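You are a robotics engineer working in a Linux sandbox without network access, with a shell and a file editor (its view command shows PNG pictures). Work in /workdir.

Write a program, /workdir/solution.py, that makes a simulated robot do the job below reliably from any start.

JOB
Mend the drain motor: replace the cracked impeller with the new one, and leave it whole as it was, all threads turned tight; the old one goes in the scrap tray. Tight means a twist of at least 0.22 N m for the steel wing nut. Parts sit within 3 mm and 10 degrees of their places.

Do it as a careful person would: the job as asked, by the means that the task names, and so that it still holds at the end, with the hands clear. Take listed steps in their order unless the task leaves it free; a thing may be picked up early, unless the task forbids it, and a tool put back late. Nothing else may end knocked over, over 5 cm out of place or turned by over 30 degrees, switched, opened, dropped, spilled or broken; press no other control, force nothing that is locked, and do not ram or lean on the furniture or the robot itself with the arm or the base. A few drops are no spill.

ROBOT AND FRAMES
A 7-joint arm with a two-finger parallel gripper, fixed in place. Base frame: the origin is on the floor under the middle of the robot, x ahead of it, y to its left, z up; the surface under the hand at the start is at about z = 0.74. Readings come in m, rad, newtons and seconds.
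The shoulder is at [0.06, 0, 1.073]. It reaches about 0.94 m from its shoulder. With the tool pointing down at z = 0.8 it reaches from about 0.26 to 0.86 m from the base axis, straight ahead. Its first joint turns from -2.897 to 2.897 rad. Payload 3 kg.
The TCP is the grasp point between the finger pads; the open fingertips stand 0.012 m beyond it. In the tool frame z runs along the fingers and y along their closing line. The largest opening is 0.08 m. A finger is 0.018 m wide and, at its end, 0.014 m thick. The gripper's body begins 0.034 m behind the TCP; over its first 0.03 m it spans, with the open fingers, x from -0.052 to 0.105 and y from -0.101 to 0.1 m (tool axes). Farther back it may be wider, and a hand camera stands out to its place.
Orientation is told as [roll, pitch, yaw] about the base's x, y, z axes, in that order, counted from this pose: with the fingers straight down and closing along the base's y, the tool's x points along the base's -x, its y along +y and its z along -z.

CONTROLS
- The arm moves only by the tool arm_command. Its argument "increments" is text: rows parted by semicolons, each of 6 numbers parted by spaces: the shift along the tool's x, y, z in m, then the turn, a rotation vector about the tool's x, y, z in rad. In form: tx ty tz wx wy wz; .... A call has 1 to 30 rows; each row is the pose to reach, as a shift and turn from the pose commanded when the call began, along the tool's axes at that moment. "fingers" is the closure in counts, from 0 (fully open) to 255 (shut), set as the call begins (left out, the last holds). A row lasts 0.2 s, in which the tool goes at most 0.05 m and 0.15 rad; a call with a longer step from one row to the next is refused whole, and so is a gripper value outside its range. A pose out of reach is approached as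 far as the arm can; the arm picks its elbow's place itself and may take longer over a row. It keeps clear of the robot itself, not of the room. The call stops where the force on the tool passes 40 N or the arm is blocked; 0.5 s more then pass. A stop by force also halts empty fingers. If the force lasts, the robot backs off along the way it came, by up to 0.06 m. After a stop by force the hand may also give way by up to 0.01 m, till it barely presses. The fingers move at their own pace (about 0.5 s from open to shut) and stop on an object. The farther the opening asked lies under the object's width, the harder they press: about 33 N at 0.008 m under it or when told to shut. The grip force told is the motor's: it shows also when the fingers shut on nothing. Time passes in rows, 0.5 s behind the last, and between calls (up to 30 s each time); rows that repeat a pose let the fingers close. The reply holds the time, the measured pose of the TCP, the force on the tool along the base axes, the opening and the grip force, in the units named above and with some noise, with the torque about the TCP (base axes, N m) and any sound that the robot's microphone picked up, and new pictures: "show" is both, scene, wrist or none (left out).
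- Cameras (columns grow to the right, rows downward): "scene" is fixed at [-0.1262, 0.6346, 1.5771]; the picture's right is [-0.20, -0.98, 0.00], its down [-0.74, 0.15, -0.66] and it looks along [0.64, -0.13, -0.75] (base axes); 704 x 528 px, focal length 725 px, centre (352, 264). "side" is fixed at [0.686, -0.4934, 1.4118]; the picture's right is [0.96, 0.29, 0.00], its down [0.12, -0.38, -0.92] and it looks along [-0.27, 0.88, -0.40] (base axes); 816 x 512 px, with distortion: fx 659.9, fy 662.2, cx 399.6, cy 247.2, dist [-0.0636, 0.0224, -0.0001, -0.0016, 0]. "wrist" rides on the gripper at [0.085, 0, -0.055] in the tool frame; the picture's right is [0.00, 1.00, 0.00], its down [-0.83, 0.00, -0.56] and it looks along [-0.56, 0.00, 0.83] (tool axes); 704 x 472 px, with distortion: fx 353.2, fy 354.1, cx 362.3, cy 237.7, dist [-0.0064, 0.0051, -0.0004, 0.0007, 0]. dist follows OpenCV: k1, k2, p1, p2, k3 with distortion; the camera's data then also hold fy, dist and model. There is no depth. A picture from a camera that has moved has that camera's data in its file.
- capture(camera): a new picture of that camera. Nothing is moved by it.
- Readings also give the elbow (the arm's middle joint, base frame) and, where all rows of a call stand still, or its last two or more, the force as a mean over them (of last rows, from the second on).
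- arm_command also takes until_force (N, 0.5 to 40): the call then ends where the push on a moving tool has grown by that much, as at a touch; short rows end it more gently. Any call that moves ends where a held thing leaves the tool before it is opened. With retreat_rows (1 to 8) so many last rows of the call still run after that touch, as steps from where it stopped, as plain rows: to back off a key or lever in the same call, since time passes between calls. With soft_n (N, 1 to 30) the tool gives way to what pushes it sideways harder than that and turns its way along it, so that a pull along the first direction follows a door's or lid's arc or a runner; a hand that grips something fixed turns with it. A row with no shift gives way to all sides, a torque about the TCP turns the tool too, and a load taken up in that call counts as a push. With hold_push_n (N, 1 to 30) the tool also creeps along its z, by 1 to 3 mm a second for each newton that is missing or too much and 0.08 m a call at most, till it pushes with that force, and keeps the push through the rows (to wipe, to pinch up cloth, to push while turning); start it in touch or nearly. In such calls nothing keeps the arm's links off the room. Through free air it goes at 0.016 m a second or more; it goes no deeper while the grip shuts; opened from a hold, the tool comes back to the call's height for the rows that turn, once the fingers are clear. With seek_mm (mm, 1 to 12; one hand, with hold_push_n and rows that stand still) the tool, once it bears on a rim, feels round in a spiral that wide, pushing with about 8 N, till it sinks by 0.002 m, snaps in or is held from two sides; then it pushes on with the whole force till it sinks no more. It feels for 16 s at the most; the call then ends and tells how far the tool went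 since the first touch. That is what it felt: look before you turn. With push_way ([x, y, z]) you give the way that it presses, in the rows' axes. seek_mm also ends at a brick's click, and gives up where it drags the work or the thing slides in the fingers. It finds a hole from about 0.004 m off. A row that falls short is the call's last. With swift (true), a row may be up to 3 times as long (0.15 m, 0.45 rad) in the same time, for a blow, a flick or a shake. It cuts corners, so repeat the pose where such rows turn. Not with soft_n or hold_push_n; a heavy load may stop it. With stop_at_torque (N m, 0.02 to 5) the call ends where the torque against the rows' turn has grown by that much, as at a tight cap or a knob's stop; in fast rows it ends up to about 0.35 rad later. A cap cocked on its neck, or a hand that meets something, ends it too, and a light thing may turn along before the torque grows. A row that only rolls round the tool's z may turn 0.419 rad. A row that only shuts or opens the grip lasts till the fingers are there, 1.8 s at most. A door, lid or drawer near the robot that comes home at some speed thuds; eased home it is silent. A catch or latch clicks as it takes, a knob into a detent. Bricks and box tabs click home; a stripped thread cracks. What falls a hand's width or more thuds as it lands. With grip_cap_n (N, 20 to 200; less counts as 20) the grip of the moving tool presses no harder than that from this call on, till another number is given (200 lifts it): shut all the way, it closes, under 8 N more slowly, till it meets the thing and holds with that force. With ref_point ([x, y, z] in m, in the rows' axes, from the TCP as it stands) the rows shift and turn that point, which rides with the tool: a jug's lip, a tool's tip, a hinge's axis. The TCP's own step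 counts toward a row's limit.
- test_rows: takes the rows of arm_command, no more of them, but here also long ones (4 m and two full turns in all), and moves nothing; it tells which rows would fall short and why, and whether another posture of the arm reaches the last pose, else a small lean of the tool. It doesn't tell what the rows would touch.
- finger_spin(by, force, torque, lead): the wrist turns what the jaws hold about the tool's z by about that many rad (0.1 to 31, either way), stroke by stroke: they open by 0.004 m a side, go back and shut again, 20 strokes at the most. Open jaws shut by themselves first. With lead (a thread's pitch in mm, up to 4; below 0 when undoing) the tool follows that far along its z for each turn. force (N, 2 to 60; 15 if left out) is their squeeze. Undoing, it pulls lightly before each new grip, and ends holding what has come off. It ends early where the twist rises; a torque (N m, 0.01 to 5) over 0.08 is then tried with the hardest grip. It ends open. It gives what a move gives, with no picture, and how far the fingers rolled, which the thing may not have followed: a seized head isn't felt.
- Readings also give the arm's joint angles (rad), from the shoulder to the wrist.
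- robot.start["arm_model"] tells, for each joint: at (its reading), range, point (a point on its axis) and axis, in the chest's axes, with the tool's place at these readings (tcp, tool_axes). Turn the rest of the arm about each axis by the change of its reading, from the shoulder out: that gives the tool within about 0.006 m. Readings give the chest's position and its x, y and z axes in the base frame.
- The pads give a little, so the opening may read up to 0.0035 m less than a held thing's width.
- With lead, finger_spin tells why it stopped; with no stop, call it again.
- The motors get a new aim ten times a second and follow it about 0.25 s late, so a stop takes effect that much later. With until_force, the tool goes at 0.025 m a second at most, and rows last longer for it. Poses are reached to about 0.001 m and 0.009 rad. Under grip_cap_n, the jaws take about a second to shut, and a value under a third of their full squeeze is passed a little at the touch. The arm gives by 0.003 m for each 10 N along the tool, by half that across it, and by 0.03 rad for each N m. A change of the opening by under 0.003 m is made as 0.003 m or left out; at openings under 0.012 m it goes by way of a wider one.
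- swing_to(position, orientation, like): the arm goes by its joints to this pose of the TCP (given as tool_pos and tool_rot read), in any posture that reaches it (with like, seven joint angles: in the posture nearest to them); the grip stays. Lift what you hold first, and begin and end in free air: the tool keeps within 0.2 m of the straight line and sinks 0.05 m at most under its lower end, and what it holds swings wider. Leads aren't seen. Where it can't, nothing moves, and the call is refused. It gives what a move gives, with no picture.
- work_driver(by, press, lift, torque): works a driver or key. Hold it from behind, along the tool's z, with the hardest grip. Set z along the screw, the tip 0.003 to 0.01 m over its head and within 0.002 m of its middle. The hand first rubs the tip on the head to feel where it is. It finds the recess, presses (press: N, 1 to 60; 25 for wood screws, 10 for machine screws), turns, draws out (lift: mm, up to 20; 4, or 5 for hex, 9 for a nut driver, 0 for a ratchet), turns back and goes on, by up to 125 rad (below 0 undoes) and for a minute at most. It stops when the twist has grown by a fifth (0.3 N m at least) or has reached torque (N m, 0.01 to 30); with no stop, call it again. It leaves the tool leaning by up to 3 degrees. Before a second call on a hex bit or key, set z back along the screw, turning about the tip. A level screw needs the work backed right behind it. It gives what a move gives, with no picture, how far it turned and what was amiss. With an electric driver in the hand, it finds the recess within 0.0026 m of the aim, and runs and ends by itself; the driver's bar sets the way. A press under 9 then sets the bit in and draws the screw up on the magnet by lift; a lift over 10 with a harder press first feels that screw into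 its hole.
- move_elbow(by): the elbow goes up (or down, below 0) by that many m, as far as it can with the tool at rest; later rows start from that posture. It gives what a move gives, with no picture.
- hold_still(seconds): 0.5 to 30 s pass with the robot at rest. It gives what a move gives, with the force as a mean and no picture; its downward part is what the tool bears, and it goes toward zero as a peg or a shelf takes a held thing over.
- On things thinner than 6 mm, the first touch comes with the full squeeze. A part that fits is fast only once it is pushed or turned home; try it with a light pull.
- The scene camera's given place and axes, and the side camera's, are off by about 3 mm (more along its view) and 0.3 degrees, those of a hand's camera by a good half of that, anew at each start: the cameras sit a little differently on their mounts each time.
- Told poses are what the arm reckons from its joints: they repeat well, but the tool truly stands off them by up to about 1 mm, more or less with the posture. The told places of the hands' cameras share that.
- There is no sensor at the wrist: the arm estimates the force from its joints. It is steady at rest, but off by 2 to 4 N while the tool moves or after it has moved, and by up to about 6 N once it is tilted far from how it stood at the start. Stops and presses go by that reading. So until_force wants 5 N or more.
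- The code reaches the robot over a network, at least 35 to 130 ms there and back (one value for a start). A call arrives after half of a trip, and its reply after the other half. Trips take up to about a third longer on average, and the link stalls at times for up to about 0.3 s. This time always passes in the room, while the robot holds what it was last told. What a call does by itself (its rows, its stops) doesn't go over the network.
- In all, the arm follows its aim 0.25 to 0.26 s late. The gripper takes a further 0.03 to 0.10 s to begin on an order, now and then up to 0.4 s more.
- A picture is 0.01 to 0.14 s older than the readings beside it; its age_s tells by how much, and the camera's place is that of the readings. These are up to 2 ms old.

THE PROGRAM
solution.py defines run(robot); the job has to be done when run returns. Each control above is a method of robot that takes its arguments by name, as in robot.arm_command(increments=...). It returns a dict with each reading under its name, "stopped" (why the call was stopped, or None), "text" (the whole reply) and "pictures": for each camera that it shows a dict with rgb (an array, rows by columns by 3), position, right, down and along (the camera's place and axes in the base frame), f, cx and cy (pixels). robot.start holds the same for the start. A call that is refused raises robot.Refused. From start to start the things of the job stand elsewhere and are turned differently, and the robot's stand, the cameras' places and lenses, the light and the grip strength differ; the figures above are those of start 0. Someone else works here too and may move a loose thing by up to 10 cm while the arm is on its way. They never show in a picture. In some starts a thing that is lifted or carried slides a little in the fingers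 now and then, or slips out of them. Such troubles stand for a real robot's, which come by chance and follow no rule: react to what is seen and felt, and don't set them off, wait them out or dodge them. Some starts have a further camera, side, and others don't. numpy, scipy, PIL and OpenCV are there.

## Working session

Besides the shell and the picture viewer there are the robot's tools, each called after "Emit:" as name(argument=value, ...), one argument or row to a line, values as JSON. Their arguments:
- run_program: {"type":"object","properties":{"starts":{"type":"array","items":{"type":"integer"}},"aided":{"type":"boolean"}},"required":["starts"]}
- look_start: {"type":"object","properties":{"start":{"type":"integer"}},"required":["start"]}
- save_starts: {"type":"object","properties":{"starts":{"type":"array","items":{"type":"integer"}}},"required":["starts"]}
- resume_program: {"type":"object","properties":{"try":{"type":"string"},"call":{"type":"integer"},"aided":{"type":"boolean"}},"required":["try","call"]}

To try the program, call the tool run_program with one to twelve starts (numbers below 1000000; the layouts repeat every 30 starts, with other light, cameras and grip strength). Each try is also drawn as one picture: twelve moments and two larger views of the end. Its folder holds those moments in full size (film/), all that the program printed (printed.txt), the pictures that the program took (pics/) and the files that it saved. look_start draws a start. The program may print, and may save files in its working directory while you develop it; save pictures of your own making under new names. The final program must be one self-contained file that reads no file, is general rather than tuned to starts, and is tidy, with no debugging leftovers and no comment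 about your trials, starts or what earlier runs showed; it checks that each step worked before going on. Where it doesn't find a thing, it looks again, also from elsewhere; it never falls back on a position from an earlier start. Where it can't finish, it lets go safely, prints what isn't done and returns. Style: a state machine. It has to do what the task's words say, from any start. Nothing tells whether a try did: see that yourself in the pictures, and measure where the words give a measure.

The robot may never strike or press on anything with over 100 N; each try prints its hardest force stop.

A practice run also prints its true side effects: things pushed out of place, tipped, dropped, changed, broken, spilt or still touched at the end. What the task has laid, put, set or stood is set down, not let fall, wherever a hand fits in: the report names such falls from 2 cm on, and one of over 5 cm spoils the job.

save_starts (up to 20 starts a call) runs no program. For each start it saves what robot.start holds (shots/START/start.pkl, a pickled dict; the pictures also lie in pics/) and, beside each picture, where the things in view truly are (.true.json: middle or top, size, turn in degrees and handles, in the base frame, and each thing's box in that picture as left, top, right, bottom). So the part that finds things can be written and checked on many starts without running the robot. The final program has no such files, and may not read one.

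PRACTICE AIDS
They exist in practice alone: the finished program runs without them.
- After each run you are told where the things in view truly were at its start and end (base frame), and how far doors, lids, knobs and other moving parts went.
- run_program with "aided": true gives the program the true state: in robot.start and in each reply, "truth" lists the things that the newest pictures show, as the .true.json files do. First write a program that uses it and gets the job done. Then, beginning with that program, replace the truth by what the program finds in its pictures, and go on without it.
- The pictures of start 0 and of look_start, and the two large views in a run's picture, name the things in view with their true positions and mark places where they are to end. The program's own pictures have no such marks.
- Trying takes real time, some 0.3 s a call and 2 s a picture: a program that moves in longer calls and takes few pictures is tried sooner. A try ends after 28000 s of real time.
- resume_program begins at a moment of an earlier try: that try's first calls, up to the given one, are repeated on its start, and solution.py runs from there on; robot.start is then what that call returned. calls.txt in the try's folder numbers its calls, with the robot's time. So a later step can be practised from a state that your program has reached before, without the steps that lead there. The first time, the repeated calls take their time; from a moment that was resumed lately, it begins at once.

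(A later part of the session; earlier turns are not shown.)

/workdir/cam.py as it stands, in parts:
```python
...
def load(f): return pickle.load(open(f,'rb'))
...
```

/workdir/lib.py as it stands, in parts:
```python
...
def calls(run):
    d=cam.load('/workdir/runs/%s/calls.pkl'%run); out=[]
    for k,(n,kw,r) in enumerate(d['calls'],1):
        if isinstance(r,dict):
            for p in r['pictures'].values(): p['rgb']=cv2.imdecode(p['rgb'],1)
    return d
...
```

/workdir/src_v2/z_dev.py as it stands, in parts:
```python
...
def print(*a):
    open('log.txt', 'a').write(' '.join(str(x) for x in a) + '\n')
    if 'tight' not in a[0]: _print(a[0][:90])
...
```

```bash
cd /workdir && python3 - <<'E'
import cam,numpy as np
d=cam.load('runs/019_start8/calls.pkl')
for k in range(84,146):
    n,kw,r=d['calls'][k-1]
    if n=='test_rows': print(k,r['text'][:110]); continue
    x=[l for l in r['text'].split('\n') if 'reach' in l]
    print(k,n[:5],np.round(r['tool_pos'],2),np.round(r['tool_rot'],2),np.round(r['joint angles'],1),np.round(r['elbow'],2),x[0][45:150] if x else '')
d=cam.load('runs/019_start6/calls.pkl')
for k in list(range(190,460,24))+list(range(452,462)):
    n,kw,r=d['calls'][k-1]
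    if n=='test_rows': continue
    print(k,n[:5],np.round(r['tool_pos'],2),np.round(r['tool_rot'],2),np.round(r['joint angles'],1),np.round(r['elbow'],2))
E
```

```text
84 arm_c [0.17 0.41 0.95] [ 0.    0.   -2.81] [-0.6  0.6  1.8  2.6 -0.7  0.9 -1.6] [ 0.23 -0.01  1.35] 
85 arm_c [0.19 0.43 0.97] [ 0.   -0.   -2.28] [-0.5  0.7  1.8  2.5 -0.8  1.  -2.1] [ 0.26 -0.01  1.33] 
86 arm_c [0.19 0.43 0.97] [ 0.   -0.   -2.28] [-0.5  0.7  1.8  2.5 -0.8  1.  -2.1] [ 0.26 -0.01  1.33] 
87 arm_c [0.18 0.38 0.97] [ 0.  -0.   2.1] [-0.9  0.5  2.2  2.6 -0.5  0.9 -0.4] [ 0.18 -0.04  1.37] 
88 arm_c [0.18 0.38 0.97] [ 0.  -0.   2.1] [-0.9  0.5  2.2  2.6 -0.5  0.9 -0.4] [ 0.18 -0.04  1.37] 
89 arm_c [0.14 0.4  0.97] [0.  0.  0.2] [-1.1  0.3  2.4  2.6 -0.3  0.8  1.4] [ 0.13 -0.01  1.39] 
90 arm_c [0.14 0.4  0.97] [0.   0.   0.21] [-1.1  0.3  2.4  2.6 -0.3  0.8  1.4] [ 0.13 -0.01  1.39] 
91 every row is in reach
92 every row is in reach
93 arm_c [0.16 0.38 0.84] [ 0.   -0.26  0.26] [-1.1 -0.1  2.4  2.8 -0.8  0.3  1.8] [0.08 0.1  1.39] 
94 arm_c [0.16 0.38 0.84] [ 0.   -0.26  0.26] [-1.1 -0.1  2.4  2.8 -0.8  0.3  1.8] [0.08 0.1  1.39] 
95 every row is in reach
96 every row is in reach
97 arm_c [0.18 0.38 0.79] [-0.   -0.26  0.26] [-1.2 -0.3  2.4  2.7 -0.6  0.   1.7] [0.04 0.17 1.35] 
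98 arm_c [0.18 0.38 0.79] [-0.   -0.26  0.26] [-1.2 -0.3  2.4  2.7 -0.6  0.   1.7] [0.04 0.17 1.35] 
99 arm_c [0.18 0.38 0.79] [-0.   -0.26  0.27] [-1.2 -0.3  2.4  2.7 -0.6  0.   1.7] [0.05 0.17 1.35] 
100 arm_c [0.19 0.38 0.76] [-0.   -0.26  0.27] [-1.2 -0.5  2.5  2.7 -0.6 -0.1  1.7] [0.04 0.21 1.32] 
101 arm_c [0.19 0.38 0.76] [-0.   -0.26  0.27] [-1.2 -0.5  2.5  2.7 -0.6 -0.1  1.7] [0.04 0.21 1.32] 
102 arm_c [0.19 0.38 0.76] [ 0.   -0.26  0.28] [-1.2 -0.5  2.5  2.7 -0.6 -0.1  1.7] [0.04 0.21 1.32] 
103 arm_c [0.19 0.38 0.77] [-0.   -0.26  0.28] [-1.2 -0.4  2.5  2.7 -0.6 -0.1  1.6] [0.04 0.2  1.33] 
104 arm_c [0.18 0.38 0.79] [-0.   -0.26  0.28] [-1.2 -0.3  2.4  2.7 -0.6  0.   1.6] [0.04 0.17 1.35] 
105 arm_c [0.18 0.38 0.79] [-0.   -0.26  0.28] [-1.2 -0.3  2.4  2.7 -0.6  0.   1.6] [0.04 0.17 1.35] 
106 every row is in reach
107 arm_c [0.1  0.38 0.79] [ 0.   -0.26  0.52] [-0.8 -0.3  2.3  2.8 -0.7 -0.   1.7] [0.   0.16 1.35] 
108 arm_c [0.1  0.38 0.79] [ 0.   -0.26  0.52] [-0.8 -0.3  2.3  2.8 -0.7 -0.   1.7] [0.   0.16 1.35] 
109 arm_c [0.1  0.38 0.79] [ 0.   -0.26  0.52] [-0.8 -0.3  2.3  2.8 -0.7 -0.   1.7] [0.   0.16 1.35] 
110 arm_c [0.1  0.37 0.76] [ 0.   -0.26  0.52] [-0.9 -0.5  2.4  2.8 -0.6 -0.1  1.7] [-0.02  0.19  1.33] 
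111 arm_c [0.1  0.37 0.76] [ 0.   -0.26  0.52] [-0.9 -0.5  2.4  2.8 -0.6 -0.2  1.7] [-0.02  0.19  1.33] 
112 arm_c [0.08 0.36 0.85] [ 0.   -0.26  0.52] [-0.4  0.1  1.8  2.8 -1.   0.3  1.9] [0.09 0.08 1.39] 
113 arm_c [0.08 0.36 0.85] [ 0.   -0.26  0.52] [-0.4  0.1  1.8  2.8 -1.   0.3  1.9] [0.09 0.08 1.39] 
114 arm_c [0.07 0.36 0.97] [-0.    0.    0.35] [-0.6  0.7  2.1  2.7 -0.8  1.   1.7] [ 0.25 -0.05  1.34] 
115 arm_c [0.07 0.36 0.97] [-0.    0.    0.35] [-0.6  0.7  2.1  2.7 -0.8  1.   1.7] [ 0.25 -0.05  1.34] 
116 arm_c [0.12 0.34 0.97] [ 0.   -0.    2.25] [-0.6  1.1  2.   2.7 -1.   1.3 -0.1] [ 0.33 -0.08  1.24] 
117 arm_c [0.12 0.34 0.97] [-0.   -0.    2.24] [-0.6  1.1  2.   2.7 -1.   1.3 -0.1] [ 0.33 -0.08  1.24] 
118 arm_c [0.12 0.39 0.97] [-0.    0.   -2.14] [-0.3  1.3  1.8  2.6 -1.2  1.5 -1.9] [ 0.37 -0.01  1.17] 
119 arm_c [0.12 0.39 0.97] [-0.    0.   -2.14] [-0.3  1.3  1.8  2.6 -1.2  1.5 -1.8] [ 0.37 -0.01  1.17] 
120 every row is in reach
121 arm_c [0.06 0.44 0.82] [0.   0.84 2.07] [ 0.8  1.   1.   1.9 -0.9  1.8  0.2] [0.21 0.25 1.21] 
122 move_ [0.06 0.44 0.82] [0.01 0.84 2.07] [ 1.4  0.6  0.3  2.  -0.4  1.4 -0.1] [0.07 0.25 1.29] n: row 1
123 arm_c [0.06 0.44 0.82] [0.   0.84 2.07] [ 1.4  0.6  0.3  2.  -0.4  1.4 -0.1] [0.07 0.25 1.29] 
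124 every row is in reach
125 arm_c [0.07 0.41 0.78] [0.   0.84 2.07] [ 1.4  0.6  0.3  2.1 -0.4  1.3 -0.1] [0.08 0.24 1.29] 
126 arm_c [0.07 0.41 0.78] [0.   0.84 2.07] [ 1.4  0.6  0.3  2.1 -0.4  1.3 -0.1] [0.08 0.24 1.29] 
127 arm_c [0.07 0.41 0.78] [0.   0.84 2.08] [ 1.4  0.6  0.3  2.1 -0.5  1.3 -0.1] [0.08 0.24 1.29] 
128 arm_c [0.09 0.38 0.76] [0.   0.84 2.08] [ 1.4  0.6  0.3  2.2 -0.5  1.2 -0.1] [0.09 0.25 1.28] 
129 arm_c [0.09 0.38 0.76] [0.   0.84 2.08] [ 1.4  0.6  0.3  2.2 -0.5  1.2 -0.1] [0.09 0.25 1.28] 
130 arm_c [0.09 0.38 0.76] [0.   0.84 2.08] [ 1.4  0.6  0.3  2.2 -0.5  1.2 -0.1] [0.09 0.25 1.28] 
131 arm_c [0.09 0.38 0.77] [0.   0.84 2.08] [ 1.4  0.6  0.3  2.2 -0.5  1.3 -0.1] [0.09 0.24 1.29] 
132 arm_c [0.07 0.42 0.79] [0.   0.84 2.08] [ 1.4  0.6  0.3  2.1 -0.4  1.4 -0.1] [0.08 0.24 1.29] 
133 arm_c [0.07 0.42 0.79] [0.   0.84 2.08] [ 1.4  0.6  0.3  2.1 -0.4  1.4 -0.1] [0.08 0.24 1.29] 
134 every row is in reach
135 arm_c [0.1  0.37 0.79] [ 0.   -0.38  2.1 ] [ 0.7  0.4  0.5  2.9 -0.4 -0.3 -0.5] [0.18 0.14 1.34] 
136 arm_c [0.1  0.37 0.79] [ 0.   -0.38  2.1 ] [ 0.7  0.4  0.5  2.9 -0.4 -0.3 -0.5] [0.18 0.14 1.34] 
137 arm_c [0.1  0.37 0.79] [ 0.   -0.38  2.1 ] [ 0.7  0.4  0.5  2.9 -0.4 -0.3 -0.5] [0.18 0.14 1.34] 
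138 arm_c [0.1  0.37 0.76] [ 0.   -0.38  2.09] [ 0.8  0.5  0.4  2.9 -0.3 -0.4 -0.6] [0.19 0.18 1.31] 
139 arm_c [0.1  0.37 0.76] [ 0.   -0.38  2.09] [ 0.8  0.5  0.4  2.9 -0.3 -0.4 -0.6] [0.19 0.18 1.31] 
140 arm_c [0.12 0.34 0.84] [ 0.   -0.39  2.09] [ 0.7  0.2  0.2  2.8 -1.7 -0.3  0.5] [0.15 0.1  1.37] 
141 arm_c [0.12 0.34 0.84] [ 0.   -0.39  2.09] [ 0.7  0.2  0.2  2.8 -1.7 -0.3  0.5] [0.15 0.1  1.37] 
142 arm_c [0.12 0.34 0.97] [ 0.   -0.38  2.1 ] [ 1.8 -0.1 -0.7  2.5 -2.7 -0.6  1.8] [0.11 0.04 1.39] n: row 6 (row 6: joint 6 at its end (1 is at the shoulder); short by 0.029 m and 0.07 rad)
143 arm_c [0.13 0.35 0.97] [ 0.   -0.36  2.12] [ 2.3 -0.1 -1.2  2.4 -2.8 -0.6  1.9] [0.12 0.04 1.39] n: row 3 (row 3: joint 5, 6 at its end (1 is at the shoulder); short by 0.023 m and 0.052 rad)
144 arm_c [0.13 0.35 0.97] [ 0.   -0.36  2.12] [ 2.3 -0.1 -1.2  2.4 -2.8 -0.6  1.9] [0.12 0.04 1.39] n: row 3 (row 3: joint 5, 6 at its end (1 is at the shoulder); short by 0.038 m and 0.087 rad)
145 arm_c [0.13 0.35 0.97] [ 0.   -0.36  2.12] [ 2.3 -0.1 -1.2  2.4 -2.8 -0.6  1.9] [0.12 0.04 1.39] n: row 3 (row 3: joint 5, 6 at its end (1 is at the shoulder); short by 0.038 m and 0.087 rad)
190 arm_c [0.28 0.53 0.97] [ 0.   -0.    0.02] [ 0.8  0.2  0.4  2.1 -0.1  0.9  1.2] [0.14 0.12 1.37]
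214 arm_c [0.32 0.71 0.97] [-0.   -0.    0.06] [ 1.3  0.8 -0.1  1.1  0.   1.2  1.1] [0.15 0.27 1.23]
238 arm_c [0.44 0.49 0.97] [0.   0.   1.73] [ 0.5  0.3  0.4  1.9 -0.2  0.9 -0.7] [0.2  0.12 1.34]
262 arm_c [0.53 0.32 0.97] [ 0.   -0.    1.43] [ 0.3  0.2  0.3  2.1 -0.1  0.9 -0.8] [0.18 0.06 1.37]
286 arm_c [0.17 0.78 0.97] [0.   0.   2.24] [ 1.2  1.   0.6  0.9 -0.5  1.4 -0.7] [0.14 0.3  1.18]
310 arm_c [0.44 0.49 0.97] [0.   0.   1.72] [ 0.8  0.3  0.1  1.9 -0.   0.9 -0.8] [0.18 0.13 1.35]
334 arm_c [0.53 0.32 0.97] [-0.   -0.    1.43] [ 0.5  0.2  0.1  2.1 -0.   0.8 -0.8] [0.18 0.08 1.37]
358 arm_c [0.21 0.53 0.97] [-0.   -0.    2.12] [ 1.4  0.1 -0.2  2.2  0.   0.8 -0.8] [0.09 0.12 1.38]
382 arm_c [0.36 0.21 0.88] [ 0.16 -0.52  3.08] [ 1.6  0.3 -1.   2.4  0.4  1.2 -2.9] [0.13 0.12 1.37]
406 arm_c [0.16 0.76 0.97] [-0.    0.   -2.15] [ 1.   1.   0.7  1.  -0.6  1.3 -2.5] [0.16 0.28 1.2 ]
430 arm_c [0.46 0.53 0.97] [ 0.   -0.   -2.66] [-1.6 -0.6  2.5  1.7  0.4  1.  -2.9] [0.13 0.22 1.31]
454 arm_c [0.56 0.36 0.97] [-0.   -0.   -2.95] [-1.7 -0.5  2.2  1.9  0.4  1.  -3. ] [0.15 0.18 1.33]
452 arm_c [0.53 0.32 0.97] [-0.    0.    1.44] [-1.3 -0.6  1.8  2.1  0.7  1.  -1.3] [0.09 0.21 1.32]
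453 arm_c [0.56 0.36 0.97] [-0.   -0.   -2.95] [-1.7 -0.5  2.2  1.9  0.4  1.  -3. ] [0.15 0.18 1.33]
454 arm_c [0.56 0.36 0.97] [-0.   -0.   -2.95] [-1.7 -0.5  2.2  1.9  0.4  1.  -3. ] [0.15 0.18 1.33]
456 arm_c [0.32 0.15 0.85] [0.29 0.82 1.  ] [-1.3 -0.9  1.9  2.4  0.6  1.5 -0.9] [0.05 0.27 1.26]
457 move_ [0.32 0.15 0.85] [0.29 0.82 1.  ] [-2.2 -0.2  2.8  2.4  0.   1.3 -0.4] [0.18 0.1  1.36]
458 arm_c [0.32 0.15 0.85] [0.29 0.82 1.  ] [-2.2 -0.2  2.8  2.4  0.   1.3 -0.4] [0.18 0.1  1.36]
459 arm_c [0.24 0.11 1.06] [ 0.07  0.22 -0.29] [-2.1  1.3  2.6  2.9 -0.3  1.5  1.2] [-0.05 -0.26  1.24]
460 arm_c [0.24 0.11 1.06] [ 0.05  0.19 -0.36] [-2.1  1.3  2.6  2.9 -0.3  1.5  1.3] [-0.05 -0.27  1.22]
461 arm_c [0.25 0.11 1.06] [ 0.04  0.18 -0.37] [-2.1  1.3  2.6  2.9 -0.4  1.5  1.3] [-0.04 -0.27  1.23]
```

```bash
cd /workdir && tail -5 runs/019_start0/log.txt | cut -c1-200; ls runs/019_start0 runs/019_start4 runs/019_start7 runs/019_start10; ls runs/019_start4/pics | wc -l; ls runs/019_start4/pics | head -5; grep -n -A3 'INJECT' runs/019_start4/log.txt | cut -c1-250; grep -A8 '406.1 s  search' runs/019_start4/log.txt | cut -c1-300; for s in 4 6 7 10; do ls runs/019_start$s/film | tail -4; done
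```

```text
        cand 0.29 [0.315 0.543 0.878] 6.0 False
        cand 0.3 [0.396 0.598 0.877] 118.0 True
        cand 0.36 [0.308 0.534 0.878] 96.0 False
        cand 0.33 [0.307 0.535 0.877] 123.0 False
      search left wing nut 0.55
runs/019_start0:
log.txt
pics
printed.txt
solution.py

runs/019_start10:
calls.txt
film
film.png
log.txt
pics
printed.txt
solution.py

runs/019_start4:
calls.txt
film
film.png
log.txt
pics
printed.txt
solution.py

runs/019_start7:
calls.txt
film
film.png
log.txt
pics
printed.txt
solution.py
322
000_scene.json
000_scene.png
000_side.json
000_side.png
000_wrist.json
162:      INJECT drop cracked impeller [-0.01  -0.055  0.152]
163-      #203 heard: thud
164-Trouble: the hand did not arrive (injected).
165- 401.9 s  recover cracked impeller #204
 406.1 s  search cracked impeller #206
      #208 pic [('new impel', [0.459, 0.506, 0.754], -36.0, 0), ('impeller ', [0.248, 0.36, 0.775], -60.0, 0), ('steel win', [0.141, 0.502, 0.75], 15.0, 0), ('steel win', [0.096, 0.667, 0.75], 29.0, 0)]
      #210 pic [('new impel', [0.459, 0.506, 0.754], -36.0, 0), ('impeller ', [0.248, 0.36, 0.775], -60.0, 0), ('steel win', [0.141, 0.502, 0.75], 15.0, 0), ('steel win', [0.096, 0.667, 0.75], 29.0, 0)]
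      #212 pic [('new impel', [0.459, 0.506, 0.754], -36.0, 0), ('impeller ', [0.248, 0.36, 0.775], -60.0, 0), ('steel win', [0.141, 0.502, 0.75], 15.0, 0), ('steel win', [0.096, 0.667, 0.75], 29.0, 0)]
        cand 0.07 [0.266 0.619 0.844] 6.0 True
        cand 0.07 [0.266 0.619 0.844] 6.0 True
        cand 0.47 [0.304 0.395 0.766] 85.0 True
        cand 0.38 [0.291 0.769 0.759] 121.0 True
        cand 0.44 [0.227 0.507 0.76 ] 95.0 False
08_1176s.png
09_1530s.png
10_1793s.png
11_2187s.png
08_1259s.png
09_1530s.png
10_1925s.png
11_2219s.png
08_1293s.png
09_1646s.png
10_1954s.png
11_2378s.png
08_2282s.png
09_3155s.png
10_3727s.png
11_4140s.png
```

```bash
cd /workdir; ls; wc -l src/*.py; cat mk.sh; cat src/a_head.py src/b_geom.py
```

```text
D.json
__pycache__
ba.py
base.py
base2.py
cam.py
dims.py
ds_hold.pkl
ds_nut.pkl
e1.py
e2.py
e3.py
e4.py
e5.py
e6.py
e7.py
e8.py
e9.py
lay.py
lib.py
mk.sh
mkds.py
mont.py
o.png
o1
o2
ov.py
pics
runs
shc.py
shots
solution.py
src
src_v1
src_v2
start0
summ.py
sumr.py
t1.py
t10.py
t11.py
t12.py
t13.py
t14.py
t15.py
t16.py
t17.py
t18.py
t19.py
t2.py
t3.py
t4.py
t5.py
t6.py
t7.py
t8.py
v
wl.py
x.npy
   28 src/a_head.py
  183 src/b_geom.py
   84 src/c_models.py
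  245 src/d_view.py
  138 src/e_arm.py
  370 src/f_plan.py
  499 src/g_job.py
   25 src/x_survey.py
   30 src/y_drop.py
   43 src/z_dev.py
 1645 total
cd /workdir; if [ "$1" = drop ]; then cat src/{a_head,b_geom,c_models,d_view,e_arm,f_plan,g_job,y_drop,z_dev}.py > solution.py; else cat src/{a_head,b_geom,c_models,d_view,e_arm,f_plan,g_job,z_dev}.py > solution.py; fi; python3 -m py_compile solution.py
"""Mends the drain motor: swaps its cracked impeller for the new one.

The parts are found by matching edge models of them against camera pictures.
A state machine takes the pump apart, changes the impeller and builds the pump
up again; each state checks its result by sight or by feel.
"""
from contextlib import suppress
from dataclasses import dataclass, replace
from enum import Enum
from functools import cache
from itertools import islice, product, takewhile
from operator import itemgetter

import cv2
import numpy as np
from scipy.spatial.transform import Rotation

MM = 0.001
UP = np.array([0.0, 0.0, 1.0])
LEVEL = np.array([1.0, 1.0, 0.0])
BENCH = 0.74
GOOD_MATCH, SURE_MATCH = 0.45, 0.6

# How far a pose may be off before a fit: shift along and turn about x, y, z.
ON_A_LEVEL = np.array([0.02, 0.02, 0.0, 0.0, 0.0, 0.3])
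ANY_WAY = np.array([0.01, 0.01, 0.01, 0.2, 0.2, 0.2])
IN_THE_FINGERS = np.array([0.004, 0.0005, 0.004, 0.01, 0.1, 0.2])
MOUNT_SPREAD = np.array([0.003, 0.003, 0.005, 0.005, 0.005, 0.005])


# ---------------------------------------------------------------- geometry

def pose(position=(0.0, 0.0, 0.0), yaw=0.0, rotvec=None):
    """A 4 x 4 pose from a position and either a yaw or a rotation vector."""
    matrix = np.eye(4)
    matrix[:3, :3] = Rotation.from_rotvec(yaw * UP if rotvec is None else rotvec).as_matrix()
    matrix[:3, 3] = position
    return matrix


def apply(matrix, points):
    return np.asarray(points) @ matrix[:3, :3].T + matrix[:3, 3]


def shifted(matrix, shift):
    return pose(shift) @ matrix


def nudged(matrix, change):
    """The pose shifted by change[:3] and turned in place by change[3:], in base axes."""
    result = pose(rotvec=change[3:]) @ matrix
    result[:3, 3] = matrix[:3, 3] + change[:3]
    return result


def turn_of(matrix):
    return Rotation.from_matrix(matrix[:3, :3]).as_rotvec()


def yaw_of(matrix):
    return np.arctan2(matrix[1, 0], matrix[0, 0])


def tilt_of(matrix):
    return np.arccos(np.clip(matrix[2, 2], -1, 1))


def apart(first, second):
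    """The level distance between two poses."""
    return np.linalg.norm(first[:2, 3] - second[:2, 3])


def turn_between(first, second):
    return np.linalg.norm(turn_of(first @ np.linalg.inv(second)))


def wrap(angle, period=2 * np.pi):
    return (angle + period / 2) % period - period / 2


def unit(vectors):
    return vectors / np.maximum(np.linalg.norm(vectors, axis=-1, keepdims=True), 1e-12)


def grid(centre, radius, step):
    """Level points in a circle round a centre."""
    line = np.arange(-np.floor(radius / step), np.floor(radius / step) + 1) * step
    points = np.stack(np.meshgrid(line, line, [0.0]), axis=-1).reshape(-1, 3)
    return points[np.linalg.norm(points, axis=1) <= radius] + [centre[0], centre[1], 0.0]


def all_round(placed, period=2 * np.pi, step=0.13):
    """The pose turned about the upright through the origin, for all yaws of one period."""
    count = int(np.ceil(period / step))
    return [pose(yaw=period * (number - count // 2) / count) @ placed for number in range(count)]


class Prism:
    """A convex outline drawn out along one axis; lengths are given in mm."""

    def __init__(self, outline, low, high, axis=2, tint=0, smooth=False, drawn=True):
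        outline = np.asarray(outline, float) * MM
        order = np.roll([0, 1, 2], axis + 1)
        count = len(outline)
        bottom = np.c_[outline, np.full(count, low * MM)]
        top = np.c_[outline, np.full(count, high * MM)]
        side = np.roll(outline, -1, axis=0) - outline
        outward = np.c_[unit(np.c_[side[:, 1], -side[:, 0]]), np.zeros(count)]
        caps = np.tile(UP, (count, 1))
        self.corners = np.r_[bottom, top][:, order]
        self.normals = np.r_[outward, [UP, -UP]][:, order]
        self.offsets = np.r_[np.sum(outward * bottom, axis=1), high * MM, -low * MM]
        self.starts = np.r_[top, bottom, bottom][:, order]
        self.ends = np.r_[np.roll(top, -1, axis=0), np.roll(bottom, -1, axis=0), top][:, order]
        self.faces = np.stack([np.r_[outward, outward, outward][:, order],
                               np.r_[caps, -caps, np.roll(outward, 1, axis=0)][:, order]])
        self.sharp = np.r_[np.ones(2 * count, bool), np.full(count, not smooth)]
        self.flat, self.tint, self.drawn = high == low, tint, drawn

    def samples(self, spacing):
        """Points along the edges with their tangents, their two faces and their kind."""
        edges = np.arange(len(self.starts) // (3 if self.flat else 1))
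        along = self.ends - self.starts
        counts = np.maximum(1, np.round(np.linalg.norm(along[edges], axis=1) / spacing)).astype(int)
        index = np.repeat(edges, counts)
        share = np.concatenate([(np.arange(count) + 0.5) / count for count in counts])
        points = self.starts[index] + share[:, None] * along[index]
        inner = points + 0.2 * (self.corners.mean(axis=0) - points)
        return (points, unit(along[index]), self.faces[0, index], self.faces[1, index],
                self.sharp[index], inner, np.full(len(index), self.tint))

    def blocks(self, eye, points):
        """Which of the points this prism hides from the eye."""
        rate = (points - eye) @ self.normals.T
        room = self.offsets - 0.25 * MM - self.normals @ eye
        cut = room / np.where(np.abs(rate) < 1e-12, 1e-12, rate)
        enter = np.where(rate < 0, cut, 0.0).max(axis=1)
        leave = np.where(rate < 0, 1.0, cut).min(axis=1)
        return enter < np.minimum(leave, 1.0)

    def distance(self, points):
        """A lower bound of the points' distance from the prism, below 0 inside it."""
        return (points @ self.normals.T - self.offsets).max(axis=-1)


def box(x, y, z, **options):
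    return Prism([(x[0], y[0]), (x[1], y[0]), (x[1], y[1]), (x[0], y[1])], *z, **options)


def rod(radius, low, high, at=(0, 0), **options):
    angles = np.linspace(0, 2 * np.pi, 32 if radius > 8 else 20, endpoint=False)
    return Prism(at + radius * np.c_[np.cos(angles), np.sin(angles)], low, high, smooth=True, **options)


def disc(radius, height, at=(0, 0), **options):
    return rod(radius, height, height, at, **options)


def mirrored(outline):
    return (np.asarray(outline) * [-1, 1])[::-1]


class Shape:
    """A rigid part made of prisms, with sample points along its edges."""

    def __init__(self, prisms, spacing):
        self.solids = [prism for prism in prisms if not prism.flat]
        drawn = [prism.samples(spacing * MM) for prism in prisms if prism.drawn]
        (self.points, self.tangents, self.left, self.right,
         self.sharp, self.inner, self.tints) = map(np.concatenate, zip(*drawn))
        self.corners = np.concatenate([solid.corners for solid in self.solids])
        frame = np.concatenate([self.corners, *(solid.samples(4 * MM)[0] for solid in self.solids)])
        self.frame = frame[np.unique(np.round(frame / (3 * MM)), axis=0, return_index=True)[1]]
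        self.low, self.high = self.corners.min(axis=0), self.corners.max(axis=0)
        self.radius = np.linalg.norm(self.high - self.low) / 2

    def hides(self, placed, eye, points):
        back = np.linalg.inv(placed)
        eye, points = apply(back, eye), apply(back, points)
        return np.any([solid.blocks(eye, points) for solid in self.solids], axis=0)

    def distance(self, placed, points, limit=0.05):
        """Each point's distance from the part, as far as the limit."""
        points = apply(np.linalg.inv(placed), points)
        near = np.all((points > self.low - limit) & (points < self.high + limit), axis=1)
        result = np.full(len(points), limit)
        if near.any():
            result[near] = np.minimum(limit, np.min([solid.distance(points[near]) for solid in self.solids], axis=0))
        return result

    def facing_edges(self, placed, eye):
        """Indices of the edge samples that are creases or contours as seen from the eye."""
        towards = apply(np.linalg.inv(placed), eye) - self.points
        left = np.sum(towards * self.left, axis=1) > 0
        right = np.sum(towards * self.right, axis=1) > 0
        return np.flatnonzero(np.where(self.sharp, left | right, left != right))


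def gap(movers, obstacles, limit=0.03):
    """The least distance between two lists of (shape, pose), as far as the limit."""
    least = limit
    for shape, placed in movers:
        for other, where in obstacles:
            near = other.distance(where, apply(placed, shape.frame), limit).min()
            if near < limit or shape.radius > other.radius:
                least = min(least, near, shape.distance(placed, apply(where, other.frame), limit).min())
    return least


def lowest(things):
    return min(apply(placed, shape.corners)[:, 2].min() for shape, placed in things)
```

```bash
cd /workdir; cat src/c_models.py src/d_view.py
```

```text
# ------------------------------------------------------------------ models
# The pump's frame has its origin on the bench under the shaft, and x away from the outlet.
# The hand's frame has its origin at the TCP, z up the wrist and x away from the camera.

GREY, RED, YELLOW, BROWN, ANY = 1, 2, 4, 8, 16
SIDES = (1, -1)
PLATE_TOP, STUD_SPACING, STUD_TOP, SHAFT_FOOT, SHAFT_TOP, NUT_SEAT = 84, 58, 132.7, 86, 103.5, 122
BASE_TOP, CRADLE_TOP, THREAD, TRAY_FLOOR = 12.4, 61, 6, 4


def stand_prisms():
    prisms = [box((-48, 48), (-80, 80), (0, BASE_TOP)), box((-38, 33), (-31, 31), (12, 60), drawn=False),
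              rod(42, 76, PLATE_TOP), disc(31.8, 84.3), disc(38.2, 84.3), disc(7.2, SHAFT_FOOT),
              box((-3, 3), (-3, 3), (SHAFT_FOOT, SHAFT_TOP)), box((-56, -39), (-7, 7), (77, PLATE_TOP), tint=YELLOW)]
    for side in SIDES:
        prisms += [disc(3.6, 12.9, (37.7, side * 69)), disc(3.6, 12.9, (-37.7, side * 69)),
                   box((-33.4, 33.4), sorted((side * 30.7, side * 54.8)), (BASE_TOP, CRADLE_TOP)),
                   box((-10.4, 10.4), sorted((side * 38, side * 68.2)), (76, PLATE_TOP)),
                   rod(2.9, PLATE_TOP, STUD_TOP, (0, side * STUD_SPACING))]
    return prisms


def cover_prisms(foot=0):
    top = foot + 37.7
    prisms = [rod(39, foot, top, tint=GREY), rod(14.3, top, foot + 70, tint=GREY), disc(10.9, foot + 70),
              rod(11.1, -70, -36, (0, foot + 18), axis=0), rod(12.1, -64, -56, (0, foot + 18), axis=0, tint=YELLOW)]
    for side in SIDES:
        prisms += [rod(9.9, foot, top, (0, side * STUD_SPACING), tint=GREY), disc(3.7, top, (0, side * STUD_SPACING)),
                   box((-3, 3), sorted((side * 37, side * 50)), (foot, top))]
    return prisms


def nut_prisms():
    wing = [(6.2, 1.7), (12.6, 3.7), (18.9, 12.1), (19.1, 21), (14.2, 21), (5.6, 11)]
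    return [rod(7.3, 0, 10.9), disc(3.5, 10.9),
            Prism(wing, -1.4, 1.4, axis=0), Prism(mirrored(wing), -1.4, 1.4, axis=0)]


def impeller_prisms(tint):
    prisms = [rod(26, 0, 2.2, tint=tint), box((-7.2, 7.2), (-7.2, 7.2), (2.2, 28), tint=tint)]
    for side in SIDES:
        span = sorted((side * 7.2, side * 25.8))
        prisms += [box(span, (-1.4, 1.4), (2.2, 14.3)), box((-1.4, 1.4), span, (2.2, 14.3))]
    return prisms


def tray_prisms():
    def rim(half_x, half_y, radius):
        angles = (np.arange(4)[:, None] + np.linspace(0, 1, 4)).ravel() * np.pi / 2
        corners = np.repeat([(1, 1), (-1, 1), (-1, -1), (1, -1)], 4, axis=0) * [half_x - radius, half_y - radius]
        return Prism(corners + radius * np.c_[np.cos(angles), np.sin(angles)], 27, 27, tint=RED)

    prisms = [rim(58.3, 43.5, 11), box((-58, 58), (-43, 43), (0, TRAY_FLOOR), drawn=False)]
    for side in SIDES:
        prisms += [box(sorted((side * 55, side * 59)), (-44, 44), (0, 26), drawn=False),
                   box((-59, 59), sorted((side * 40, side * 44)), (0, 26), drawn=False)]
    return prisms


def finger_prisms(pad=0):
    return [box((-9 - pad, 9 + pad), (0, 14 + pad), (-12 - pad, 9 + pad)),
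            Prism([(0, 9), (15 + pad, 5), (27 + pad, 36), (9, 36)], -10 - pad, 10 + pad, axis=0)]


STAND = Shape(stand_prisms(), 3)
COVER = Shape(cover_prisms(), 3)
PUMP = Shape(stand_prisms() + cover_prisms(PLATE_TOP), 3)
NUT = Shape(nut_prisms(), 1)
OLD_IMPELLER = Shape(impeller_prisms(BROWN), 2)
NEW_IMPELLER = Shape(impeller_prisms(GREY), 2)
TRAY = Shape(tray_prisms(), 3)
LEAFLET = Shape([Prism([(0, 0), (265, 139), (0, 193)], -210, 210, axis=1)], 20)
FINGER = Shape(finger_prisms(), 20)
FINGER_SHADOW = Shape(finger_prisms(1), 20)
HAND = Shape([box((-21, 21), (-103, 103), (34, 60)), box((-32, 32), (-103, 103), (50, 125)),
              box((30, 52), (-17, 17), (45, 85)), box((-105, -68), (-13, 13), (42, 83)),
              box((-90, -30), (-13, 13), (70, 105)), box((-40, 40), (0, 90), (115, 150)), rod(48, 105, 260)], 20)
WRIST = Shape([rod(55, -90, 90, axis=1)], 20)


def fingers_at(hand, opening, shape=FINGER):
    return [(shape, hand @ pose(yaw=turn) @ pose((0, opening / 2, 0))) for turn in (0, np.pi)]


# ------------------------------------------------------------------ vision

class View:
    """One picture, freed of distortion, with its camera, its edges and its colours."""

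    BINS = 12
    EDGE = 0.02
    WOOD = (0.19, 0.29)     # the bench's log(red / green) and log(green / blue), to balance the colours by

    def __init__(self, picture, mount=np.eye(4), blockers=(), frame=np.eye(4)):
        self.focal = np.array([picture["f"], picture.get("fy", picture["f"])])
        self.centre = np.array([picture["cx"], picture["cy"]]) - 0.5
        lens = np.array([[self.focal[0], 0, self.centre[0]], [0, self.focal[1], self.centre[1]], [0, 0, 1]])
        rgb = np.asarray(picture["rgb"], np.float32)
        self.size = np.array(rgb.shape[1::-1])
        maps = cv2.initUndistortRectifyMap(lens, np.array(picture.get("dist", np.zeros(5)), float),
                                           None, lens, rgb.shape[1::-1], cv2.CV_32FC1)
        rgb = cv2.remap(rgb, *maps, cv2.INTER_CUBIC, borderMode=cv2.BORDER_REPLICATE)
        self.rgb = cv2.GaussianBlur(np.clip(rgb, 0, 255), (0, 0), 0.8)
        told = pose(picture["position"])
        told[:3, :3] = np.array([picture["right"], picture["down"], picture["along"]]).T
        self.told = np.linalg.inv(frame) @ told
        self.camera = self.told @ mount
        self.blockers = list(blockers)
        tone = np.log(self.rgb + 30)
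        self.dx = cv2.Sobel(tone, cv2.CV_32F, 1, 0, scale=1 / 8)
        self.dy = cv2.Sobel(tone, cv2.CV_32F, 0, 1, scale=1 / 8)
        red, green, blue = np.moveaxis(np.log(self.rgb + 4), -1, 0)
        warm, sandy = red - green, green - blue
        wood = (np.abs(warm - self.WOOD[0]) < 0.12) & (np.abs(sandy - self.WOOD[1]) < 0.13)
        if wood.mean() > 0.1:
            warm, sandy = warm - np.median(warm[wood]) + self.WOOD[0], sandy - np.median(sandy[wood]) + self.WOOD[1]
        self.tints = (ANY + GREY * ((warm + sandy < 0.27) & (np.abs(warm) < 0.2)) + RED * (warm > 0.55)
                      + YELLOW * ((sandy > 0.5) & (warm < 0.4) & (warm > 0) & (sandy > 2 * warm))
                      + BROWN * ((warm > 0.1) & (warm < 0.4) & (sandy > 0.18))).astype(np.uint8)

    @property
    def eye(self):
        return self.camera[:3, 3]

    def project(self, points, camera=None):
        camera = self.camera if camera is None else camera
        local = (points - camera[:3, 3]) @ camera[:3, :3]
        return self.centre + self.focal * local[..., :2] / np.maximum(local[..., 2:], 1e-3)

    def scale(self, point):
        """Pixels per metre at a point."""
        return self.focal[0] / max((point - self.eye) @ self.camera[:3, 2], 0.03)

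    def inside(self, pixels, border=3):
        return np.all((pixels >= border) & (pixels < self.size - 1 - border), axis=-1)

    def cells(self, pixels):
        column, row = np.moveaxis(np.clip(np.round(pixels), 0, self.size - 1).astype(int), -1, 0)
        return row, column

    def tinted(self, points, tint):
        """Which points are in the picture at a spot of this colour."""
        pixels = self.project(points)
        return self.inside(pixels) & (self.tints[self.cells(pixels)] & tint > 0)

    def shows(self, points, blockers=()):
        """Which points lie in the picture and are not hidden."""
        seen = self.inside(self.project(points))
        for shape, where in (*self.blockers, *blockers):
            seen[seen] = ~shape.hides(where, self.eye, points[seen])
        return seen

    def outline(self, shape, placed, blockers=(), most=600):
        """The part's visible edge samples: their indices, pixels and normals, and the share in view."""
        index = shape.facing_edges(placed, self.eye)
        index = index[np.linspace(0, len(index) - 1, min(len(index), most)).astype(int)]
        index = index[~shape.hides(placed, self.eye, apply(placed, shape.points[index]))]
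        seen = self.shows(apply(placed, shape.points[index]), blockers)
        index = index[seen]
        pixels = self.project(apply(placed, shape.points[index]))
        along = unit(self.project(apply(placed, shape.points[index] + 0.1 * MM * shape.tangents[index])) - pixels)
        return index, pixels, np.c_[-along[:, 1], along[:, 0]], seen.sum() / max(len(seen), 1)

    def responses(self, slack):
        """For each edge direction, how much it stands out within so many pixels."""
        xx, xy, yy = (np.mean(a * b, axis=2) for a, b in ((self.dx, self.dx), (self.dx, self.dy), (self.dy, self.dy)))
        strength = (xx + yy) / (xx + yy + self.EDGE ** 2)
        direction = np.arctan2(2 * xy, xx - yy)
        patch = np.ones((2 * slack + 1, 2 * slack + 1), np.uint8)
        maps = np.array([cv2.dilate(strength * np.maximum(np.cos(direction - angle), 0) ** 4, patch)
                         for angle in np.arange(self.BINS, dtype=np.float32) * 2 * np.pi / self.BINS])
        return maps - 0.7 * maps.mean(axis=0)

    def nearest_edges(self, pixels, normals, reach):
        """Offsets along the normals to the likeliest edges, and the trust in each."""
        steps = np.arange(-reach - 1, reach + 1.01, 0.5)
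        lines = (pixels[:, None] + steps[:, None] * normals[:, None]).astype(np.float32)
        dx, dy = (cv2.remap(image, lines, None, cv2.INTER_LINEAR) for image in (self.dx, self.dy))
        nx, ny = normals[:, :1, None], normals[:, 1:, None]
        across = np.sqrt(np.mean((dx * nx + dy * ny) ** 2, axis=2))
        along = np.sqrt(np.mean((dx * ny - dy * nx) ** 2, axis=2))
        before, middle, after = across[:, :-2], across[:, 1:-1], across[:, 2:]
        peak = (middle >= before) & (middle > after) & (middle > 1.5 * along[:, 1:-1])
        strength = peak * middle / (middle + self.EDGE)
        best = np.argmax(strength * np.exp(-0.5 * (steps[1:-1] / reach) ** 2), axis=1)
        at = np.arange(len(pixels)), best
        bend = np.minimum(before[at] - 2 * middle[at] + after[at], -1e-9)
        return steps[1:-1][best] + 0.25 * np.clip((before[at] - after[at]) / bend, -1, 1), strength[at]

    def tint_share(self, shape, index, inner):
        """The share of the part's coloured samples that show their colour at the given points."""
        tints = shape.tints[index]
        hits = (self.tints[self.cells(self.project(inner))] & tints) > 0
        return (hits.sum(axis=-1) + 1) / (np.count_nonzero(tints) + 1)

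    def match(self, shape, placed, blockers=()):
        """How well the picture bears out the part at this pose, from 0 to 1."""
        index, pixels, normals, share = self.outline(shape, placed, blockers)
        if len(index) < 20:
            return 0.0
        leeway = 0.8 + 0.3 * MM * self.scale(placed[:3, 3])
        offsets, trust = self.nearest_edges(pixels, normals, np.ceil(2 * leeway))
        edges = np.mean(np.minimum(trust / 0.4, 1) * np.exp(-0.5 * (offsets / leeway) ** 2))
        return edges * self.tint_share(shape, index, apply(placed, shape.inner[index])) ** 0.5 * min(1, share / 0.4)


def refine(views, shape, placed, spread, slack, blockers=(), mount=None):
    """Fits a part's pose to the edges in the views.

    spread tells how far the pose may be off (shift and turn, base axes) and slack
    how far its edges may be, in metres. With a mount, the hand camera's mount is
    fitted too. Gives the pose and the mount.
    """
    spread = np.r_[spread, MOUNT_SPREAD if mount is not None else np.zeros(6)]
    free = np.flatnonzero(spread)
    change = np.zeros(12)

    def posed(values):
        return nudged(placed, values[:6]), None if mount is None else nudged(mount, values[6:])

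    def pixels_of(view, points, values):
        where, mounted = posed(values)
        return view.project(apply(where, points), None if mounted is None else view.told @ mounted)

    for share in (1, 1, 0.5, 0.25, 0, 0):
        where, mounted = posed(change)
        rows = []
        for view in views:
            if mounted is not None:
                view.camera = view.told @ mounted
            index, pixels, normals, _ = view.outline(shape, where, blockers)
            if len(index):
                reach = np.ceil(max(2, share * slack * view.scale(where[:3, 3])))
                offsets, trust = view.nearest_edges(pixels, normals, reach)
                slopes = [np.sum((pixels_of(view, shape.points[index], change + 1e-6 * step) - pixels) * normals, axis=1)
                          for step in np.eye(12)[free]]
                rows.append((np.transpose(slopes) / 1e-6, offsets, trust, np.full(len(index), reach)))
        if not rows:
            break
        slopes, offsets, trust, reach = map(np.concatenate, zip(*rows))
        step = np.zeros(len(free))
        for width in (1.0, 0.6, 0.4, 0.4, 0.4):
            weights = trust ** 2 / (1 + ((slopes @ step - offsets) / (width * reach)) ** 2) ** 2 / reach ** 2
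            step = np.linalg.solve(slopes.T @ (slopes * weights[:, None]) + np.diag(spread[free] ** -2.0),
                                   slopes.T @ (weights * offsets) - change[free] / spread[free] ** 2)
        change[free] += step
    return posed(change)


def best_fits(view, shape, guesses, spread, slack, blockers=()):
    """Refines each guess; gives (match, pose) pairs, the best first."""
    fits = [refine([view], shape, guess, spread, slack, blockers)[0] for guess in guesses]
    return sorted(((view.match(shape, placed, blockers), placed) for placed in fits), key=itemgetter(0), reverse=True)


def search(view, shape, anchor, rests, centre, radius, blockers=(), tries=6):
    """Looks for a part in a circle; gives (match, pose) pairs, the best first.

    rests are the poses that the part may have, up to a level shift. anchor is a
    point of the part and the colour that the picture must show there.
    """
    step = min(0.07 * shape.radius, 8 * MM)
    point, tint = np.asarray(anchor[0]) * MM, anchor[1]
    spots = grid(centre, radius + np.linalg.norm(point), step)
    coloured = cv2.dilate(view.tints & tint, np.ones((3, 3), np.uint8))
    responses, tiles, found = cache(view.responses), {}, []
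    for rest in rests:
        offset = apply(rest, point)
        level = round(offset[2], 3)
        if level not in tiles:
            likely = spots[coloured[view.cells(view.project(spots + level * UP))] > 0]
            likely = likely[view.shows(likely + level * UP, blockers)]
            tile = np.unique(np.round(likely / (0.25 * (view.eye[2] - level))), axis=0, return_inverse=True)[1].ravel()
            tiles[level] = [likely[tile == number] for number in np.unique(tile)]
        for places in tiles[level]:
            places = places[np.linalg.norm((places - offset - centre) * LEVEL, axis=1) <= radius]
            if not len(places):
                continue
            middle = places.mean(axis=0)
            placed = shifted(rest, middle - offset * LEVEL)
            index, _, normals, _ = view.outline(shape, placed, most=240)
            if len(index) < 20:
                continue
            shifts = (places - middle)[:, None]
            pixels = view.project(apply(placed, shape.points[index]) + shifts)
            bins = np.round(np.arctan2(normals[:, 1], normals[:, 0]) * view.BINS / np.pi).astype(int) % view.BINS
            slack = int(np.ceil(1.5 ** np.round(np.log(0.7 * step * view.scale(placed[:3, 3])) / np.log(1.5))))
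            scores = np.mean(responses(slack)[(bins, *view.cells(pixels))] * view.inside(pixels), axis=1)
            scores *= view.tint_share(shape, index, apply(placed, shape.inner[index]) + shifts)
            found.append((scores.max(), shifted(placed, shifts[scores.argmax(), 0])))
    chosen = []
    for _, placed in sorted(found, key=itemgetter(0), reverse=True):
        if len(chosen) < tries and all(apart(placed, other) > 4 * step or turn_between(placed, other) > 0.3 for other in chosen):
            chosen.append(placed)
    fits = best_fits(view, shape, chosen, ON_A_LEVEL, 2 * step, blockers)
    for changes in (np.outer(np.arange(-3, 4) * 0.12, np.eye(6)[5]), np.pad(grid((0, 0), 2.2 * step, 1.5 * step), [(0, 0), (0, 3)])):
        nearby = [nudged(placed, change) for _, placed in fits[:1] for change in changes]
        fits[:1] = best_fits(view, shape, nearby, ON_A_LEVEL, step, blockers)[:1]
    return fits


def find_leaflets(views, pump):
    """The leaflets behind the pump, by the long edges where the bench turns white."""
    step = 3 * MM
    depths, widths = np.arange(0.06, 0.33, step), np.arange(-0.8, 0.5, step)
    points = apply(pump, np.stack(np.meshgrid(depths, widths, [0.0], indexing="ij"), axis=-1)[:, :, 0])
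    before, behind = (points + pump[:3, 0] * shift for shift in (-7 * MM, 5 * MM))
    edge = np.any([view.tinted(before, BROWN) & view.tinted(behind, GREY) for view in views], axis=0)
    bench = np.any([view.tinted(behind, BROWN) for view in views], axis=0)
    evidence = np.float32(np.where(edge, 1.0, -0.5 * bench))
    length = int((LEAFLET.high[1] - LEAFLET.low[1]) / step)
    leaflets = []
    for _ in range(2):
        lines = []
        for yaw in np.radians(np.arange(-10, 10.5, 1.0)):
            line = np.zeros((2 * int(length * 0.1) + 1, length), np.float32)
            across = np.arange(length)
            line[len(line) // 2 - np.round(np.tan(yaw) * (across - length // 2)).astype(int), across] = 1 / length
            support = cv2.filter2D(evidence, -1, line, borderType=cv2.BORDER_CONSTANT)
            support = cv2.blur(support, (1, 3))
            row, column = np.unravel_index(support.argmax(), support.shape)
            lines.append((support[row, column], depths[row], widths[column], yaw))
        support, depth, width, yaw = max(lines)
        if support > 0.15:
            leaflets.append((LEAFLET, pump @ pose((depth, width, 0), yaw)))
            evidence[:, np.abs(widths - width) < LEAFLET.high[1]] = -0.2
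    return leaflets
```

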